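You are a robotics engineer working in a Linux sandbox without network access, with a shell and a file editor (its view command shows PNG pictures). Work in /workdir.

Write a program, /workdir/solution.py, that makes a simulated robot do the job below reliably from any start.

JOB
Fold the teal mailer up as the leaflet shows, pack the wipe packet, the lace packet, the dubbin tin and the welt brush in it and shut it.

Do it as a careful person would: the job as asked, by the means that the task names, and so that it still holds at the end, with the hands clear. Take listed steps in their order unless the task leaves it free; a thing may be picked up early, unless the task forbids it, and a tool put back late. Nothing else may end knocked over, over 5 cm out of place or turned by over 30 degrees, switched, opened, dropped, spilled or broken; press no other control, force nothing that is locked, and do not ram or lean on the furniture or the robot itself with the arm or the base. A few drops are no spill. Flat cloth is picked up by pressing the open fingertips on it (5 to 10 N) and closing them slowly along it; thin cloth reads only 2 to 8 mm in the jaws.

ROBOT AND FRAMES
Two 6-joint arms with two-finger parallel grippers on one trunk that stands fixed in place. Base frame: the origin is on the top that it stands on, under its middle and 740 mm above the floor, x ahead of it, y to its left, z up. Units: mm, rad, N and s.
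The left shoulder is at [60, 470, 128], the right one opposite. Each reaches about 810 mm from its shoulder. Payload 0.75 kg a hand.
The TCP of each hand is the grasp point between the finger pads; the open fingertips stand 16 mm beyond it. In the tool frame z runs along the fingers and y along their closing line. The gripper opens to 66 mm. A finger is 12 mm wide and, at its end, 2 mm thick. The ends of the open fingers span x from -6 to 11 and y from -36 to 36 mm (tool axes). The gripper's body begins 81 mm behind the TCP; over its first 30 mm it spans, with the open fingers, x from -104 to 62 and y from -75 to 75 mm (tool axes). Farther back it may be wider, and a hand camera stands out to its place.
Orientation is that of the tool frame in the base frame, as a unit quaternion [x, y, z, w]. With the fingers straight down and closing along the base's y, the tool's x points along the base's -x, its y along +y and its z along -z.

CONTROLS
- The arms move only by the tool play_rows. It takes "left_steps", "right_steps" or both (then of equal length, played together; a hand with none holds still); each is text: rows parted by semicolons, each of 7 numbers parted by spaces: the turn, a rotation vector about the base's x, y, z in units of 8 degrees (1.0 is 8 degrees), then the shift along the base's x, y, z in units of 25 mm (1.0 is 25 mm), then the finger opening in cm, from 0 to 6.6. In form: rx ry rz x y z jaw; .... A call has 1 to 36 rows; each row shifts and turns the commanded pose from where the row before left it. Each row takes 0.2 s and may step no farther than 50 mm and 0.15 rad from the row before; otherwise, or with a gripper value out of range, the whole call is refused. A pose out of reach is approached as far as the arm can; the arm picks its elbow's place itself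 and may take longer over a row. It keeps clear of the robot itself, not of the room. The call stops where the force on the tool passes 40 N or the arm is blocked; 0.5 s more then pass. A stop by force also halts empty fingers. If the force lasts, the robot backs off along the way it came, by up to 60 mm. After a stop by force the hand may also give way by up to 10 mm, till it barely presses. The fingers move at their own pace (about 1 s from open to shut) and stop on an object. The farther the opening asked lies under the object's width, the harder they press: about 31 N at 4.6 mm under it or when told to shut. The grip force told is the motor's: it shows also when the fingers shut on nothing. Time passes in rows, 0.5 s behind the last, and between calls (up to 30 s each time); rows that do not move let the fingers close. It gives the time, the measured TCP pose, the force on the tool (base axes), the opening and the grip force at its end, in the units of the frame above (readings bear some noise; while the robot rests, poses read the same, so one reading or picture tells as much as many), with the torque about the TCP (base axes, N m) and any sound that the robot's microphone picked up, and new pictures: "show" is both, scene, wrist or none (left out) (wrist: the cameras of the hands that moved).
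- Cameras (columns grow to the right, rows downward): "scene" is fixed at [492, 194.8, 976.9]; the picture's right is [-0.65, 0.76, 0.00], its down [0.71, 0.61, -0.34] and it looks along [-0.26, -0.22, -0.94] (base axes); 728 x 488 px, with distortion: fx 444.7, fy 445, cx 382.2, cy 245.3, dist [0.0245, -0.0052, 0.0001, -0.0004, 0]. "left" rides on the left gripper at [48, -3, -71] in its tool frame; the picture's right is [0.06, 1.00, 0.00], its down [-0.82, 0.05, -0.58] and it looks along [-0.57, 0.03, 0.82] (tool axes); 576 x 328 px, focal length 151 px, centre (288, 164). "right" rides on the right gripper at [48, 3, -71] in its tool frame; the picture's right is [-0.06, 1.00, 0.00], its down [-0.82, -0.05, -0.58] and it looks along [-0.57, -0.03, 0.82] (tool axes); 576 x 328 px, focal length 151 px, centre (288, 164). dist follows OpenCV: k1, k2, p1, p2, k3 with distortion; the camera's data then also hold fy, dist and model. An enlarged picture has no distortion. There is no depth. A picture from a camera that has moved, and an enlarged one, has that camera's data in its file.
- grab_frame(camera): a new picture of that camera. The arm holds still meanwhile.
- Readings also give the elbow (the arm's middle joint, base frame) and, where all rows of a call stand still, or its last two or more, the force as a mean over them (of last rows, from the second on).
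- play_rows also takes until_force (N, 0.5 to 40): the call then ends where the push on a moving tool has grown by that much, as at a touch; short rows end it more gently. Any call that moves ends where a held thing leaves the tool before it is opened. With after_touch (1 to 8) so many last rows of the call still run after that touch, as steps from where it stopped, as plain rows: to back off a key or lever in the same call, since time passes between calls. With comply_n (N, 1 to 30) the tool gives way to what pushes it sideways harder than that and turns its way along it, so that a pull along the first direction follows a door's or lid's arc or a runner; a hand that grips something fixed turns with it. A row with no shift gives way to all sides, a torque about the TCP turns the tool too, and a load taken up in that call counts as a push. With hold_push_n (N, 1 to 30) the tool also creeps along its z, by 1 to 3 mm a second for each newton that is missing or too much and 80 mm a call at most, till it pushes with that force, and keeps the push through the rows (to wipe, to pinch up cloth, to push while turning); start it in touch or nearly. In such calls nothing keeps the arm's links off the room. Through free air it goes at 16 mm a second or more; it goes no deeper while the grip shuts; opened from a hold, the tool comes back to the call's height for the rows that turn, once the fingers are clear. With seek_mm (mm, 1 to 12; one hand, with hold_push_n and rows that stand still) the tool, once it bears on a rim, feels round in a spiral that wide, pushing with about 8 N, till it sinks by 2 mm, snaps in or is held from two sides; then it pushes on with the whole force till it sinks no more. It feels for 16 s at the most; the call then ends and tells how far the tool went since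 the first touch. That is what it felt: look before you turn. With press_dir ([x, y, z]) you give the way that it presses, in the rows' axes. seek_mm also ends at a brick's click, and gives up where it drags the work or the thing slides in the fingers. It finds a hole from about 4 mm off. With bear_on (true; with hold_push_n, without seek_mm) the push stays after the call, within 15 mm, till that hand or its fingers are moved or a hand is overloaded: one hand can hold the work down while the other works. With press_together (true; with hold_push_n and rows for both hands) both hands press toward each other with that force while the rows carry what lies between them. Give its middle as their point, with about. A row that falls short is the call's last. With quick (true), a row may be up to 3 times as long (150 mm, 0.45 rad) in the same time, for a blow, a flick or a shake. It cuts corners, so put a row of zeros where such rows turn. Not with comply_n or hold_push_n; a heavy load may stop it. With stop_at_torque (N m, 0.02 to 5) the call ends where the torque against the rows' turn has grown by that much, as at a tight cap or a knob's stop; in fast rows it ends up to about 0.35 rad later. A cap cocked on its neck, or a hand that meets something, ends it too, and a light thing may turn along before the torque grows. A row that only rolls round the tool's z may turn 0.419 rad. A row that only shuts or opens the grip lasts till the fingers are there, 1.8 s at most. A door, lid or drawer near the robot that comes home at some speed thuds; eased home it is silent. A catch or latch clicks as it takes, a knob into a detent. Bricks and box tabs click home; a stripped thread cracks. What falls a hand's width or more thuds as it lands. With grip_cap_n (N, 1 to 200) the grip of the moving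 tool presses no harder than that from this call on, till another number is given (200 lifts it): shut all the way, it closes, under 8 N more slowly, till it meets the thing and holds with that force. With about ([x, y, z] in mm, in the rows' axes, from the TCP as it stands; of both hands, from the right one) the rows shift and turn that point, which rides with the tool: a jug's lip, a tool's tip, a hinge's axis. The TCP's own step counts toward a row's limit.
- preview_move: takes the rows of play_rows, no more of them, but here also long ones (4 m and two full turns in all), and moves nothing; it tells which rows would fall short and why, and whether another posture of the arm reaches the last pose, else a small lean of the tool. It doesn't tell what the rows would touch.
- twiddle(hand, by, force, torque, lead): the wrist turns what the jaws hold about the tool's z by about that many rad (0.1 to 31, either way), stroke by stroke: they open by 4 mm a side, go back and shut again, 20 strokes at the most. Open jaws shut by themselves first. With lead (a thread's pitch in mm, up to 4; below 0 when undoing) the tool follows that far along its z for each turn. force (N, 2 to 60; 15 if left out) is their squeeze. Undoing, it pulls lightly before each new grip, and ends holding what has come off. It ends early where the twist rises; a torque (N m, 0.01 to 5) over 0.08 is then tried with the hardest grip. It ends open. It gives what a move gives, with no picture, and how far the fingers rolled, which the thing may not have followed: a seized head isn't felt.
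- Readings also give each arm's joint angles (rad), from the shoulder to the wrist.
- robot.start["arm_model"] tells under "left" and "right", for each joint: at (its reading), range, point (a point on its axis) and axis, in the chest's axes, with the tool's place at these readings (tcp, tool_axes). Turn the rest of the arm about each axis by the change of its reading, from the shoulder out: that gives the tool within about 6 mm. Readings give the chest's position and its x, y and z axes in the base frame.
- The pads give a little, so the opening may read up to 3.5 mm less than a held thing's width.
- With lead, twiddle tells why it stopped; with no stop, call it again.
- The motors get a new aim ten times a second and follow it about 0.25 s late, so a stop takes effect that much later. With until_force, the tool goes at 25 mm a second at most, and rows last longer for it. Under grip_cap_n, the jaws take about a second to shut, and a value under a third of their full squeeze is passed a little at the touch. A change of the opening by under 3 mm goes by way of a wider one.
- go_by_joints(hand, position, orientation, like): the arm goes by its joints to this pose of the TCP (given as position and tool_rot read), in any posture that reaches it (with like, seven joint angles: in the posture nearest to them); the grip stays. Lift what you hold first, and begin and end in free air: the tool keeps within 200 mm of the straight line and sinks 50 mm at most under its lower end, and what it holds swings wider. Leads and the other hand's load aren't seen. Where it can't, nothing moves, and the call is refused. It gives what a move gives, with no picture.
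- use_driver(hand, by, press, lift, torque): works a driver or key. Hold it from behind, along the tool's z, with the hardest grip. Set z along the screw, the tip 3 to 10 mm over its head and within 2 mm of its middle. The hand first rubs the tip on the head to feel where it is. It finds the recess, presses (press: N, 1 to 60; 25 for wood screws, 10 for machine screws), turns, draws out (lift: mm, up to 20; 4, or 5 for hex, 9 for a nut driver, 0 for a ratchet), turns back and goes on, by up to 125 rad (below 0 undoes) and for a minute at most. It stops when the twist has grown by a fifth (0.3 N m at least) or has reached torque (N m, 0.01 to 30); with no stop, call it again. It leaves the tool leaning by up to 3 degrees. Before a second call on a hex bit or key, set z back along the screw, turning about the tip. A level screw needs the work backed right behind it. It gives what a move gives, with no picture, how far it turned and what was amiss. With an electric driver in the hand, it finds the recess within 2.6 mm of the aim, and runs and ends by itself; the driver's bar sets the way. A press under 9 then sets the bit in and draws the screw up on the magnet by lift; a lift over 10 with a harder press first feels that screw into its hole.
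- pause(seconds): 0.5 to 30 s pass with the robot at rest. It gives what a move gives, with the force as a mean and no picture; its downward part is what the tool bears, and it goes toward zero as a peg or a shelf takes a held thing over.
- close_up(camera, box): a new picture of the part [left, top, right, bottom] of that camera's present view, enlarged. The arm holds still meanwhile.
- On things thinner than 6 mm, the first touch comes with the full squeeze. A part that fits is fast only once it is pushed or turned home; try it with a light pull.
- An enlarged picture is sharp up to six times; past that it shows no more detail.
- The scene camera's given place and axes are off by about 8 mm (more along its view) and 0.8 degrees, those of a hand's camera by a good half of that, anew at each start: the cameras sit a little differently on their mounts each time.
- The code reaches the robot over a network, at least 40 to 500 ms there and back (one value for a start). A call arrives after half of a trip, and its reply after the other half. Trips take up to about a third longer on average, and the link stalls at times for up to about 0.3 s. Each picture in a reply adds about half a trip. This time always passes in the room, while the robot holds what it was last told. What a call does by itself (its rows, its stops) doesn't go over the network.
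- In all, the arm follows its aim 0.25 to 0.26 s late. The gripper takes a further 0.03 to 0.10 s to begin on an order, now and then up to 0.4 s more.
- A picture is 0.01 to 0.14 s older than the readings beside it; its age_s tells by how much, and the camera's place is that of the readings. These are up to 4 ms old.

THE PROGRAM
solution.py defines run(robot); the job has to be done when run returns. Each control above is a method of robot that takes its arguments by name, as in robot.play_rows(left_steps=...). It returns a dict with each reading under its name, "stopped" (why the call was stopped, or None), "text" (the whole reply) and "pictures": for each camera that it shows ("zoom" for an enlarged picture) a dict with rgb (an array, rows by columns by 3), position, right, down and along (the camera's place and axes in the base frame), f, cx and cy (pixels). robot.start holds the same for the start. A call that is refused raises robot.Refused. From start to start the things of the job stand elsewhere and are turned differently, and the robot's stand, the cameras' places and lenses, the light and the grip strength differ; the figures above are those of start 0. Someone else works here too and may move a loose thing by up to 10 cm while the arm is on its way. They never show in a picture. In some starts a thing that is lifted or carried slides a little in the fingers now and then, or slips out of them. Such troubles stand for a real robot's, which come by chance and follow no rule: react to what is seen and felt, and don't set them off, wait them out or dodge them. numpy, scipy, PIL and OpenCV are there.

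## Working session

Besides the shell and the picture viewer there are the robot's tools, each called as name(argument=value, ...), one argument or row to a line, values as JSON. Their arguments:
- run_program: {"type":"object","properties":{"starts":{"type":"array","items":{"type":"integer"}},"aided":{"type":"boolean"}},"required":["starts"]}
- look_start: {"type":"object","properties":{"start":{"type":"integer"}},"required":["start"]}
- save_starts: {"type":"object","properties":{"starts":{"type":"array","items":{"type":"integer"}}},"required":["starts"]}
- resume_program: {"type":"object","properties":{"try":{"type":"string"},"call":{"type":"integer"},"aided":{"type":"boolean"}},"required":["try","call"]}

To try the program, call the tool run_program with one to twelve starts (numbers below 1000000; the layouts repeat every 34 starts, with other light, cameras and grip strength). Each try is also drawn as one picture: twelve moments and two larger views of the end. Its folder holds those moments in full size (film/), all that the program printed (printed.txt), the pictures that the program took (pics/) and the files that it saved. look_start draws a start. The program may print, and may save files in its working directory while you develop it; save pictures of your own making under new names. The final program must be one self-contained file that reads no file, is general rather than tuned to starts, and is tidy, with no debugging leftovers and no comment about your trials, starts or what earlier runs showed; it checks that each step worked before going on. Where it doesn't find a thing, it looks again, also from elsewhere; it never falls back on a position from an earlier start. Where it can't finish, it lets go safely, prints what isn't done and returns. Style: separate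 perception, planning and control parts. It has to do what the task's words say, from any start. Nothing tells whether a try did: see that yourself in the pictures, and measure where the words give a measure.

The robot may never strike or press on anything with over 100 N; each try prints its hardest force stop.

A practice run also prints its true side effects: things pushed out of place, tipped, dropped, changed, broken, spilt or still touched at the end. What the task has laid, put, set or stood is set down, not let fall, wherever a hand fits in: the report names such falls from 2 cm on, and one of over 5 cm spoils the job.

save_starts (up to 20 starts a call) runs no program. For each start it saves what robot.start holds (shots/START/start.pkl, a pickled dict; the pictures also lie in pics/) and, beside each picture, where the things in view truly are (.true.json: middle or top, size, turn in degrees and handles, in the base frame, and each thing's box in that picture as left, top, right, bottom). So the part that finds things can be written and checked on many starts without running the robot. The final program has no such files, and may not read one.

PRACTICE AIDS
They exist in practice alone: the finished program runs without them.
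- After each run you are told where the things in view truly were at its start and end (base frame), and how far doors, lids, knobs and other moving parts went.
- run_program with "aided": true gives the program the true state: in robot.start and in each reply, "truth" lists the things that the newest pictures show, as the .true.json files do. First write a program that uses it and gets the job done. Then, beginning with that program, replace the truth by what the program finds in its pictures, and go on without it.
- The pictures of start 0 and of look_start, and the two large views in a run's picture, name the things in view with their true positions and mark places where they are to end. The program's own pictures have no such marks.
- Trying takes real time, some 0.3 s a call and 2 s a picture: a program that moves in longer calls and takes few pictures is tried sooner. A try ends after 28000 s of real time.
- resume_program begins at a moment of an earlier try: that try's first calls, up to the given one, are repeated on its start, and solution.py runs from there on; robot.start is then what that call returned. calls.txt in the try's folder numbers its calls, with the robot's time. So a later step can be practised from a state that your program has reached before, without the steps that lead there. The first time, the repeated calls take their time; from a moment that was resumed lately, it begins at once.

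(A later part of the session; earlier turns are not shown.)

View /workdir/view/a.png

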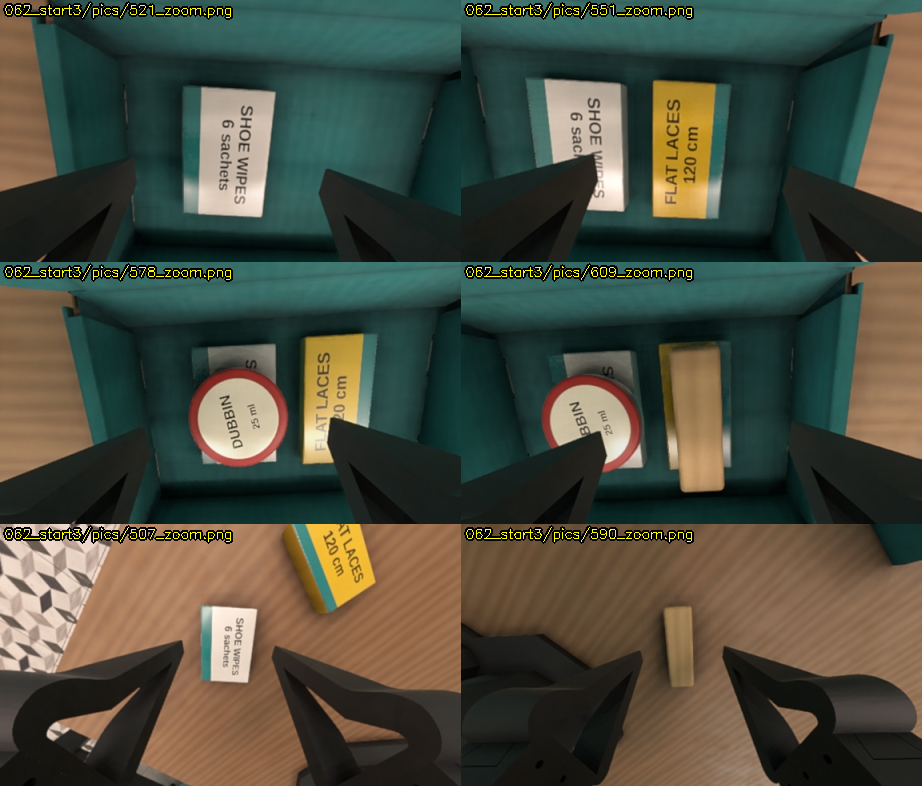

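```bash
cd /workdir && ls && wc -l src/*
```

```text
build.py
dev
lg
mk
old
pics
runs
shots
solution.py
src
start0
tools
view
  112 src/1_geometry.py
  130 src/2_model.py
  247 src/3_perception.py
   95 src/4_things.py
  315 src/5_control.py
  297 src/6_planning.py
  117 src/7_lookout.py
  466 src/8_steps.py
 1779 total
```

```bash
cd /workdir && cat src/1_geometry.py src/2_model.py
```

```text
"""Fold a roll-end mailer from its flat blank, pack four things in it and shut it.

Parts: geometry, the mailer's model, perception, arm control, planning, and the job's steps.
Lengths are in mm, forces in N, crease angles in degrees, joint angles in rad.
"""
import re
from dataclasses import dataclass, replace
from functools import partial
from itertools import product

import cv2
import numpy as np
from scipy.spatial.transform import Rotation

# ======================================================================================
# Geometry
# ======================================================================================

LEFT, RIGHT = 1, -1
SIDES = (LEFT, RIGHT)
HAND = {LEFT: "left", RIGHT: "right"}
EX, EY, UP = np.eye(3)


class Trouble(Exception):
    """A step did not go as planned; it may be tried again."""


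def sind(angle):
    return np.sin(np.radians(angle))


def cosd(angle):
    return np.cos(np.radians(angle))


def unit(v):
    v = np.asarray(v, float)
    return v / np.maximum(np.linalg.norm(v, axis=-1, keepdims=True), 1e-9)


def turn(axis, angle):
    """The rotation by `angle` rad about a unit axis."""
    x, y, z = axis
    cross = np.array([[0, -z, y], [z, 0, -x], [-y, x, 0]])
    return np.eye(3) + np.sin(angle) * cross + (1 - np.cos(angle)) * cross @ cross


def rotvec(R):
    return Rotation.from_matrix(R).as_rotvec()


def pose(p=(0, 0, 0), R=np.eye(3)):
    T = np.eye(4)
    T[:3, :3], T[:3, 3] = R, p
    return T


def hinged(point, axis, angle):
    """The motion that turns by `angle` rad about the line through `point`."""
    R = turn(axis, angle)
    return pose(point - R @ point, R)


def planar(x, y, yaw):
    return pose([x, y, 0], turn(UP, yaw))


def yaw_of(T):
    return np.arctan2(T[1, 0], T[0, 0])


def twist(x):
    return pose(x[:3], turn(unit(x[3:6]), np.linalg.norm(x[3:6])))


def inverse(T):
    return pose(-T[:3, :3].T @ T[:3, 3], T[:3, :3].T)


def put(T, points):
    return np.asarray(points, float) @ T[:3, :3].T + T[:3, 3]


def blend(A, B, t):
    """The pose at the fraction t of the straight way from A to B."""
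    spin = rotvec(B[:3, :3] @ A[:3, :3].T)
    return pose(A[:3, 3] + (B[:3, 3] - A[:3, 3]) * t, turn(unit(spin), np.linalg.norm(spin) * t) @ A[:3, :3])


def frame(z, y):
    """Axes with the given z, and y as near to the given one as it can be."""
    z = unit(z)
    y = unit(y - z * np.dot(y, z))
    return np.c_[np.cross(y, z), y, z]


def robust_step(residuals, x, sigma, scale, weight=1.0):
    """One Gauss-Newton step that discounts residuals beyond `scale`; x has a zero-mean prior of width sigma.

    Returns the new x, the residuals there and the covariance of x.
    """
    r = residuals(x)
    J = np.array([(residuals(x + 0.01 * e) - r) / 0.01 for e in np.diag(sigma)]).T.reshape(len(r), len(x))
    step = np.zeros(len(x))
    for width in scale * np.array([3, 3, 1, 1, 1, 1]):
        w = weight / (1 + ((r + J @ step) / width) ** 2)
        information = J.T @ (J * w[:, None]) + np.eye(len(x))
        step = -np.linalg.solve(information, J.T @ (w * r) + x / sigma)
    return x + step * sigma, r + J @ step, np.linalg.inv(information) * np.outer(sigma, sigma)


# ======================================================================================
# The mailer's model
#
# Its frame lies under the middle of its floor: X runs toward the front wall, Y to the
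# robot's left. A name that ends in + or - is the panel on the +Y or -Y side.
# ======================================================================================

CARD = 3.0
FRONT, BACK, LID, TUCK = 59.0, -59.0, -120.4, -235.0  # X of the creases on the flat blank
EAR, OUTER, TOP, INNER, WING = 95.0, 98.2, 159.4, 166.1, 87.6  # Y of the creases on the + side
SIGN = {LEFT: "+", RIGHT: "-"}


@dataclass
class Panel:
    parent: str
    pivot: np.ndarray
    axis: np.ndarray
    outline: np.ndarray


def cut_blank():
    panels = {}

    def add(name, parent, pivot, axis, outline):
        panels[name] = Panel(parent, np.array([*pivot, CARD / 2]), axis, np.array(outline, float))

    def add_whole(name, parent, x, axis, half):
        add(name, parent, (x, 0), axis, half + [(a, -b) for a, b in half[::-1]])

    notch = [(119.7 - 11 * sind(a), 11 * cosd(a)) for a in (0, 30, 60, 89)]
    add_whole("floor", "", 0, EY, [(FRONT, OUTER), (BACK, OUTER)])
    add_whole("front", "floor", FRONT, -EY, [(FRONT, EAR), (119.7, EAR)] + notch)
    add_whole("back", "floor", BACK, EY, [(BACK, EAR), (LID, EAR)])
    add_whole("lid", "back", LID, EY, [(LID, WING), (TUCK, WING)])
    add_whole("tuck", "lid", TUCK, EY, [(TUCK, 82.3), (-268, 82.3), (-279, 79.4), (-287, 71.3), (-290, 60.3)])

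    def both_ends(half):
        return half + [(-a, b) for a, b in half[::-1]]

    ear = [(62.5, EAR), (118.2, EAR), (116, 124.8), (101.9, 149.4), (66.5, 149.4), (62.5, 145.4)]
    inner = [(56.4, INNER), (53.3, 224.4), (42, 224.4), (40, 226), (22, 226), (20, 224.4)]
    wing = [(-123.3, WING), (-228, WING), (-210, 138.6), (-171.3, 138.6), (-149, 125.5), (-135, 113), (-126, 100)]
    for side, sign in SIGN.items():
        for name, parent, y, outline in (
            ("front ear", "front", EAR, ear),
            ("back ear", "back", EAR, [(-a, b) for a, b in ear]),
            ("outer", "floor", OUTER, both_ends([(FRONT, OUTER), (60.4, 104), (60.4, TOP)])),
            ("top", "outer" + sign, TOP, both_ends([(56.4, TOP), (56.4, INNER)])),
            ("inner", "top" + sign, INNER, both_ends(inner)),
            ("wing", "lid", WING, wing),
        ):
            add(name + sign, parent, (0, side * y), side * EX, [(a, side * b) for a, b in outline])
    return panels


PANELS = cut_blank()
INDEX = {name: i for i, name in enumerate(PANELS)}


def fold(angles):
    """The placement of each panel, in the order of PANELS, for the given crease angles."""
    placed = np.tile(np.eye(4), (len(PANELS), 1, 1))
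    for i, (name, panel) in enumerate(PANELS.items()):
        if panel.parent:
            placed[i] = placed[INDEX[panel.parent]] @ hinged(panel.pivot, panel.axis, np.radians(angles.get(name, 0)))
    return placed


def outside(name, angles, X, Y):
    """Where the blank's point (X, Y) lies on the outer face of a panel, and the normal that points away from it."""
    T = fold(angles)[INDEX[name]]
    return put(T, [X, Y, 0]), -T[:3, 2]


def carried_by(names):
    """Which panels move with the creases of the named ones."""
    moved = set(names)
    for name, panel in PANELS.items():
        if panel.parent in moved:
            moved.add(name)
    return np.array([name in moved for name in PANELS])


def draw_blank():
    """The flat blank at 2 pixels a mm, each pixel holding its panel's index, or -1."""
    chart = np.full((1300, 1300), -1, np.int16)
    for i, panel in enumerate(PANELS.values()):
        cv2.fillPoly(chart, [np.int32(np.round((panel.outline * 2 + 650) * 16))], i, shift=4)
    return chart


CHART = draw_blank()


def panel_at(xy):
    cell = np.clip(xy * 2 + 650.5, 0, 1299).astype(int)
    return CHART[cell[..., 1], cell[..., 0]]


@dataclass
class Samples:
    """Points along the panels' outlines, on the flat blank."""

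    panel: np.ndarray
    xy: np.ndarray
    tangent: np.ndarray
    outward: np.ndarray
    crease: np.ndarray


def sample_outlines(step=4.0):
    rows = []
    for i, panel in enumerate(PANELS.values()):
        corners, following = panel.outline, np.roll(panel.outline, -1, 0)
        winding = np.sign((corners[:, 0] * following[:, 1] - corners[:, 1] * following[:, 0]).sum())
        for a, b in zip(corners, following):
            count, tangent = int(np.linalg.norm(b - a) / step), unit(b - a)
            outward = winding * np.array([tangent[1], -tangent[0]])
            for xy in a + (b - a) * (np.arange(count)[:, None] + 0.5) / max(count, 1):
                neighbour = panel_at(xy + outward)
                if neighbour < i or neighbour < 0:  # a crease is sampled once, with the panel that it carries
                    rows.append([i, *xy, *tangent, 0, *outward, 0, neighbour >= 0])
    rows = np.array(rows)
    return Samples(rows[:, 0].astype(int), rows[:, 1:3], rows[:, 3:6], rows[:, 6:9], rows[:, 9] > 0)


SAMPLES = sample_outlines()
```

```bash
cd /workdir && cat src/5_control.py
```

```text
# ======================================================================================
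# Control: the arms' kinematics, and moving their soft joints
# ======================================================================================

UPPER_ARM, FOREARM, WRIST, ELBOW_BEND = 305.85, 300.0, 199.7, 1.3748
FLANGE = np.array([[0, 0, 1.0], [0, 1, 0], [-1, 0, 0]])
LOWEST = np.array([-3.03, -1.79, 0.06, -3.03, -1.81, -3.03])
HIGHEST = np.array([3.03, 1.2, 3.08, 3.03, 2.18, 3.03])
EASY = np.array([0.9, 0.3, 1.2, 0, 1.6, 0])  # of an arm's postures, the one nearest to this is taken
STIFFNESS = np.array([45, 265, 227, 25, 70, 10.0])  # N m a rad
PLAY = np.array([3.5, 10.5, 8.5, 4, 4.5, 3]) / 1000  # how far friction holds each joint back
TIP = np.array([0, 0, 16.0])  # the fingertips in the tool frame
# How far off the joints' zeros, the arm's foot and the camera's mount may be.
ERROR_SIGMA = np.r_[0.008, 0.01, 0.01, [0.03] * 3, [2] * 3, [0.01] * 3, 4, 4, 5, [0.008] * 3]


def shoulder(side):
    return np.array([60, 470 * side, 128.0])


def chain(side, q):
    """The tool's pose, and a point on each joint's axis with its direction."""
    waist = turn(UP, -side * q[0])
    elbow = shoulder(side) + waist @ turn(EY, q[1] - ELBOW_BEND) @ EX * UPPER_ARM
    forearm = waist @ turn(EY, q[1] + q[2] - np.pi / 2)
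    wrist = elbow + forearm[:, 0] * FOREARM
    rolled = forearm @ turn(EX, -side * q[3])
    bent = rolled @ turn(EY, q[4])
    R = bent @ turn(EX, -side * q[5]) @ FLANGE
    points = np.array([shoulder(side), shoulder(side), elbow, wrist, wrist, wrist])
    axes = np.array([-side * UP, waist[:, 1], waist[:, 1], -side * forearm[:, 0], rolled[:, 1], -side * bent[:, 0]])
    return pose(wrist + R[:, 2] * WRIST, R), points, axes


def solve_joints(side, T, near):
    """The joint angles nearest to `near` that give the tool pose T, or None where it is too far."""
    wrist = T[:3, 3] - T[:3, 2] * WRIST - shoulder(side)
    span = np.linalg.norm(wrist)
    if span > UPPER_ARM + FOREARM - 0.5:
        return None
    heading, rise = np.arctan2(wrist[1], wrist[0]), np.arctan2(wrist[2], np.hypot(*wrist[:2]))
    upper = rise + np.arccos((UPPER_ARM**2 + span**2 - FOREARM**2) / (2 * UPPER_ARM * span))
    lower = rise - np.arccos((FOREARM**2 + span**2 - UPPER_ARM**2) / (2 * FOREARM * span))
    W = (turn(UP, heading) @ turn(EY, -lower)).T @ T[:3, :3] @ FLANGE.T
    postures = []
    for s in (1, -1):
        roll, twirl = np.arctan2(s * W[1, 0], -s * W[2, 0]), np.arctan2(s * W[0, 1], s * W[0, 2])
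        bend = s * np.arccos(np.clip(W[0, 0], -1, 1))
        q = np.array([-side * heading, ELBOW_BEND - upper, np.pi / 2 - ELBOW_BEND + upper - lower, -side * roll, bend, -side * twirl])
        q[[3, 5]] += 2 * np.pi * np.round((near - q)[[3, 5]] / (2 * np.pi))
        postures.append(q)
    return min(postures, key=lambda q: np.abs(q - near) @ [1, 1, 1, 1, 3, 1])


def tool_at(tip, z, y, finger=0.0):
    """The tool pose that puts the point `finger` mm along y from between the fingertips at `tip`."""
    R = frame(z, y)
    return pose(np.asarray(tip, float) - R @ (TIP + finger * EY), R)


@dataclass
class Way:
    """One goal of a hand; what is None stays as it is."""

    pose: np.ndarray = None
    jaw: float = None
    push: np.ndarray = (0, 0, 0)  # the force that the hand is to exert there
    finger: float = 0.0  # where along the tool's y that force acts
    speed: float = None
    swing: bool = False  # straight through the joints' angles, not through space
    rows: int = 0  # the least number of rows; if given, the jaws go gradually too


class Arm:
    """One arm: its readings, its calibration, and what it has been told."""

    def __init__(self, side, reply):
        self.side, self.name = side, HAND[side]
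        self.errors = np.zeros(len(ERROR_SIGMA))
        self.read(reply)
        self.rest_here()
        self.jaw = min(self.width, 66)
        self.mount = inverse(self.reading) @ told_pose(reply["pictures"][self.name])

    def read(self, reply):
        self.reading = pose(reply[self.name + "_position"], Rotation.from_quat(reply[self.name + "_tool_rot"]).as_matrix())
        self.q = np.delete(np.array(reply[self.name + "_joint angles"], float), 2)
        finer = solve_joints(self.side, self.reading, self.q)
        if finer is not None and np.abs(finer - self.q).max() < 0.02:
            self.q = finer
        self.width = reply[self.name + "_gripper_width"]

    def rest_here(self):
        """Take the measured pose for the commanded one, as the robot does after a stop."""
        self.command, self.goal = self.reading, self.true()
        self.aim = self.loaded = self.q
        self.lead, self.trim, self.push = np.zeros(6), np.zeros(6), np.zeros(4)
        self.adrift = True  # rows then count from a pose that is only roughly known

    def foot(self, errors):
        origin = pose(shoulder(self.side) * [1, 1, 0])
        return origin @ twist(errors[6:12]) @ inverse(origin)

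    def true(self, q=None, errors=None):
        """Where the tool truly is at these joint readings."""
        errors = self.errors if errors is None else errors
        return self.foot(errors) @ chain(self.side, (self.q if q is None else q) + errors[:6])[0]

    def camera(self, q=None, errors=None):
        errors = self.errors if errors is None else errors
        return self.true(q, errors) @ self.mount @ twist(errors[12:])

    def tip(self):
        return put(self.true(), TIP)

    def lag(self):
        return put(self.goal, TIP) - self.tip()

    def miss(self):
        tips = TIP + np.outer([0.5, -0.5], EY) * self.jaw
        return np.linalg.norm(put(self.true(), tips) - put(self.goal, tips), axis=1).max()

    def posture(self, T, near=EASY):
        """The joint readings at which the tool truly has the pose T, or None."""
        q = solve_joints(self.side, inverse(self.foot(self.errors)) @ T, near)
        if q is not None:
            q = q - self.errors[:6]
            if (q > LOWEST).all() and (q < HIGHEST).all():
                return q
        return None

    def reach(self, T, near=EASY):
        q = self.posture(T, near)
        if q is None:
            raise Trouble(f"the {self.name} hand cannot reach {np.round(T[:3, 3])}")
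        return q

    def path(self, start, q0, end, swing):
        """The joint angles as a function of the fraction of the way."""
        if swing:
            q1 = self.reach(end)
            return lambda t: q0 + (q1 - q0) * t
        guides = [q0]
        for t in np.arange(1, 9) / 8:
            guides.append(self.reach(blend(start, end, t), guides[-1]))
        return lambda t: self.reach(blend(start, end, t), guides[round(t * 8)])

    def command_for(self, q, push, jaw):
        """Command the pose at which the soft joints stand at q against gravity, friction and the push.

        Returns the step from the previous command, in the units of a row.
        """
        T, points, axes = chain(self.side, q)
        loaded = q + np.cross(axes, put(T, TIP + push[3] * EY) - points) @ push[:3] / 1000 / STIFFNESS

        def leverage(arm):
            return -np.cross(axes, arm)[:, 2]

        sag = (leverage(points[3] - points) * [0, 22, 27, 0, 0, 0] + leverage(points[2] - points) * [0, 28, 0, 0, 0, 0]) / 1e6
        sag += leverage(T[:3, 2]) * [0, 3, 4, 9, 2, 0] / 1e3
        self.lead = np.clip(self.lead + (loaded - self.loaded) / 0.0015, -1, 1)
        before, self.command = self.command, chain(self.side, loaded - sag + self.trim + self.lead * PLAY)[0]
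        self.aim, self.loaded, self.push, self.jaw, self.goal = q, loaded, push, jaw, self.true(q)
        spin = rotvec(self.command[:3, :3] @ before[:3, :3].T)
        return np.r_[np.degrees(spin) / 8, (self.command[:3, 3] - before[:3, 3]) / 25]


class Rig:
    """Both arms and the cameras."""

    def __init__(self, robot):
        self.robot = robot
        self.arm = {side: Arm(side, robot.start) for side in SIDES}
        self.lens = {name: View(picture) for name, picture in robot.start["pictures"].items()}
        self.scene_correction = np.eye(4)
        self.clicks = 0

    def take(self, reply):
        for arm in self.arm.values():
            arm.read(reply)
        self.clicks += str(reply.get("heard", "")).count("click")
        return reply

    def view(self, side=None, points=None):
        """A picture by a hand's camera, or by the scene camera; if points are given, enlarged to just hold them."""
        name = HAND.get(side, "scene")
        lens = self.lens[name]
        camera = self.arm[side].camera() if side else self.scene_correction @ lens.pose
        if points is None:
            view = View(self.robot.grab_frame(camera=name)["pictures"][name], self.scene_correction)
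        else:
            pixels = np.clip(lens.project(points, camera)[0], 0, lens.size)
            half = max(np.ptp(pixels, axis=0) / lens.size) / 2
            half = np.clip(half, 0.1, 0.48) * lens.size
            middle = np.clip((pixels.min(0) + pixels.max(0)) / 2, half, lens.size - half)
            box = [int(v) for v in np.r_[middle - half, middle + half]]
            view = View(self.robot.close_up(camera=name, box=box)["pictures"]["zoom"], self.scene_correction)
        if side:
            told = self.arm[side].reading @ self.arm[side].mount
            view.pose = camera @ inverse(told) @ inverse(self.scene_correction) @ view.pose
        return view

    def anchor(self, side, command, like):
        """Give an arm its commanded pose outright, which it reaches by its joints."""
        try:
            self.take(self.robot.go_by_joints(
                hand=HAND[side],
                position=command[:3, 3].tolist(),
                orientation=Rotation.from_matrix(command[:3, :3]).as_quat().tolist(),
                like=np.insert(like, 2, 0).tolist(),
            ))
        except self.robot.Refused as refusal:
            self.give_up(str(refusal))

    def give_up(self, why):
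        for arm in self.arm.values():
            arm.rest_here()
        raise Trouble(why)

    def jump(self, side, q):
        """Send an arm to these joint angles, even through its wrist's stretched posture."""
        arm = self.arm[side]
        arm.trim = np.zeros(6)
        arm.command_for(q, np.zeros(4), arm.jaw)
        self.anchor(side, arm.command, q)
        arm.adrift = False

    def move(self, ways, speed=150, spin=0.65, hold=0, **options):
        """Lead each hand through its list of ways, the lists in step; `hold` rows of rest follow."""
        for side, (first, *_) in ways.items():
            if first.swing:
                arm = self.arm[side]
                q = arm.reach(first.pose)
                if arm.adrift or q[4] * arm.aim[4] < 0.1:
                    self.jump(side, q)
        last = {side: (self.arm[side].goal, self.arm[side].aim, self.arm[side].push, self.arm[side].jaw) for side in ways}
        rows = {side: [] for side in ways}
        for i in range(max(map(len, ways.values()))):
            legs, count = {}, 1
            for side, sequence in ways.items():
                way, arm = sequence[min(i, len(sequence) - 1)], self.arm[side]
                start, q0, push0, jaw0 = last[side]
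                end, jaw = start if way.pose is None else way.pose, jaw0 if way.jaw is None else way.jaw
                path, push = arm.path(start, q0, end, way.swing), np.r_[way.push, way.finger]
                if way.swing:
                    arm.trim = arm.trim * 0.4
                poses = [chain(side, path(t))[0] for t in np.linspace(0, 1, 9)]
                steps = [inverse(a) @ b for a, b in zip(poses, poses[1:])]
                seconds = 8 * max(max(np.linalg.norm(s[:3, 3]) / (way.speed or speed), np.linalg.norm(rotvec(s[:3, :3])) / spin) for s in steps)
                count = max(count, way.rows, int(np.ceil(seconds / 0.2 - 1e-6)))
                legs[side] = (path, push0, push, jaw0 if way.rows else jaw, jaw)
                last[side] = (end, path(1), push, jaw)
            for side, (path, push0, push, jaw0, jaw) in legs.items():
                rows[side] += [(path(t), push0 + (push - push0) * t, jaw0 + (jaw - jaw0) * t) for t in np.arange(1, count + 1) / count]
        self.play({side: r + r[-1:] * hold for side, r in rows.items()}, **options)

    def play(self, rows, **options):
        """Play rows of (joint angles, push, jaw opening); raises Trouble if the robot stops short."""
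        commands = [{side: arm.command for side, arm in self.arm.items()}]
        text = {side: [] for side in rows}
        for row in zip(*rows.values()):
            steps = {side: self.arm[side].command_for(*goal) for side, goal in zip(rows, row)}
            parts = 1 + int(max(max(np.linalg.norm(s[:3]) / 1.05, np.linalg.norm(s[3:]) / 1.95) for s in steps.values()))
            for side, step in steps.items():
                jaw = np.clip(self.arm[side].jaw / 10, 0, 6.6)
                text[side] += [" ".join(f"{v:.4f}" for v in (*step / parts, jaw))] * parts
            before = commands[-1]
            commands += [{side: blend(before[side], arm.command, (i + 1) / parts) for side, arm in self.arm.items()} for i in range(parts)]
        done = 0
        while done < len(commands) - 1:
            call = {HAND[side] + "_steps": ";".join(lines[done:done + 36]) for side, lines in text.items()}
            reply = self.take(self.robot.play_rows(**call, **options, show="none"))
            lost = re.search(r"row (\d+) \((\w+) hand\): the held thing left", reply["stopped"] or "")
            short = [str(reply[key]) for key in reply if "out of reach" in key]
            if lost and any(arm.name == lost[2] and arm.jaw > 0 for arm in self.arm.values()):
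                # Card has only slid along fingers that were not meant to hold it: take both commands up again.
                done += int(lost[1])
                for side in sorted(SIDES, key=lambda side: side in rows):
                    self.anchor(side, commands[done][side], self.arm[side].q)
            elif reply["stopped"] or short:
                self.give_up(reply["stopped"] or short[0])
            else:
                done += 36

    def settle(self, sides, within=0.7):
        """In free air: work the joints through their friction until the fingertips stand where they should."""
        for _ in range(4):
            off = [self.arm[side] for side in sides if self.arm[side].miss() > within]
            if not off:
                return
            for arm in off:
                error = arm.aim - arm.q
                far, along = np.abs(error) > 0.0007, arm.lead * np.sign(error) > 0.9
                arm.trim = arm.trim + np.clip(error, -0.015, 0.015) * far * np.where(along, 1, 0.3)
                arm.lead = np.where(far, np.sign(error), arm.lead)
            self.play({arm.side: [(arm.aim, arm.push, arm.jaw)] for arm in off})

    def follow(self, side, ways, within=3.0, tries=3, down=None):
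        """Lead the fingertips through the ways against a load that is learnt from how far they trail.

        Only the arm's soft directions need that: round its waist, and upright unless `down` fixes that push.
        """
        arm = self.arm[side]
        for way in ways:
            for _ in range(tries):
                radial = (arm.tip() - shoulder(side)) * [1, 1, 0]
                sideways = np.cross(UP, unit(radial))
                give = radial @ radial / 1000 / STIFFNESS[0]  # mm a newton
                across = np.clip(arm.push[:3] @ sideways + arm.lag() @ sideways / give, -9, 9)
                upward = np.clip(arm.push[2] + 0.7 * arm.lag()[2], -12, 12) if down is None else -down
                self.move({side: [replace(way, push=across * sideways + upward * UP, rows=2)]})
                if np.hypot(arm.lag() @ sideways, arm.lag()[2] * (down is None)) < within:
                    break
```

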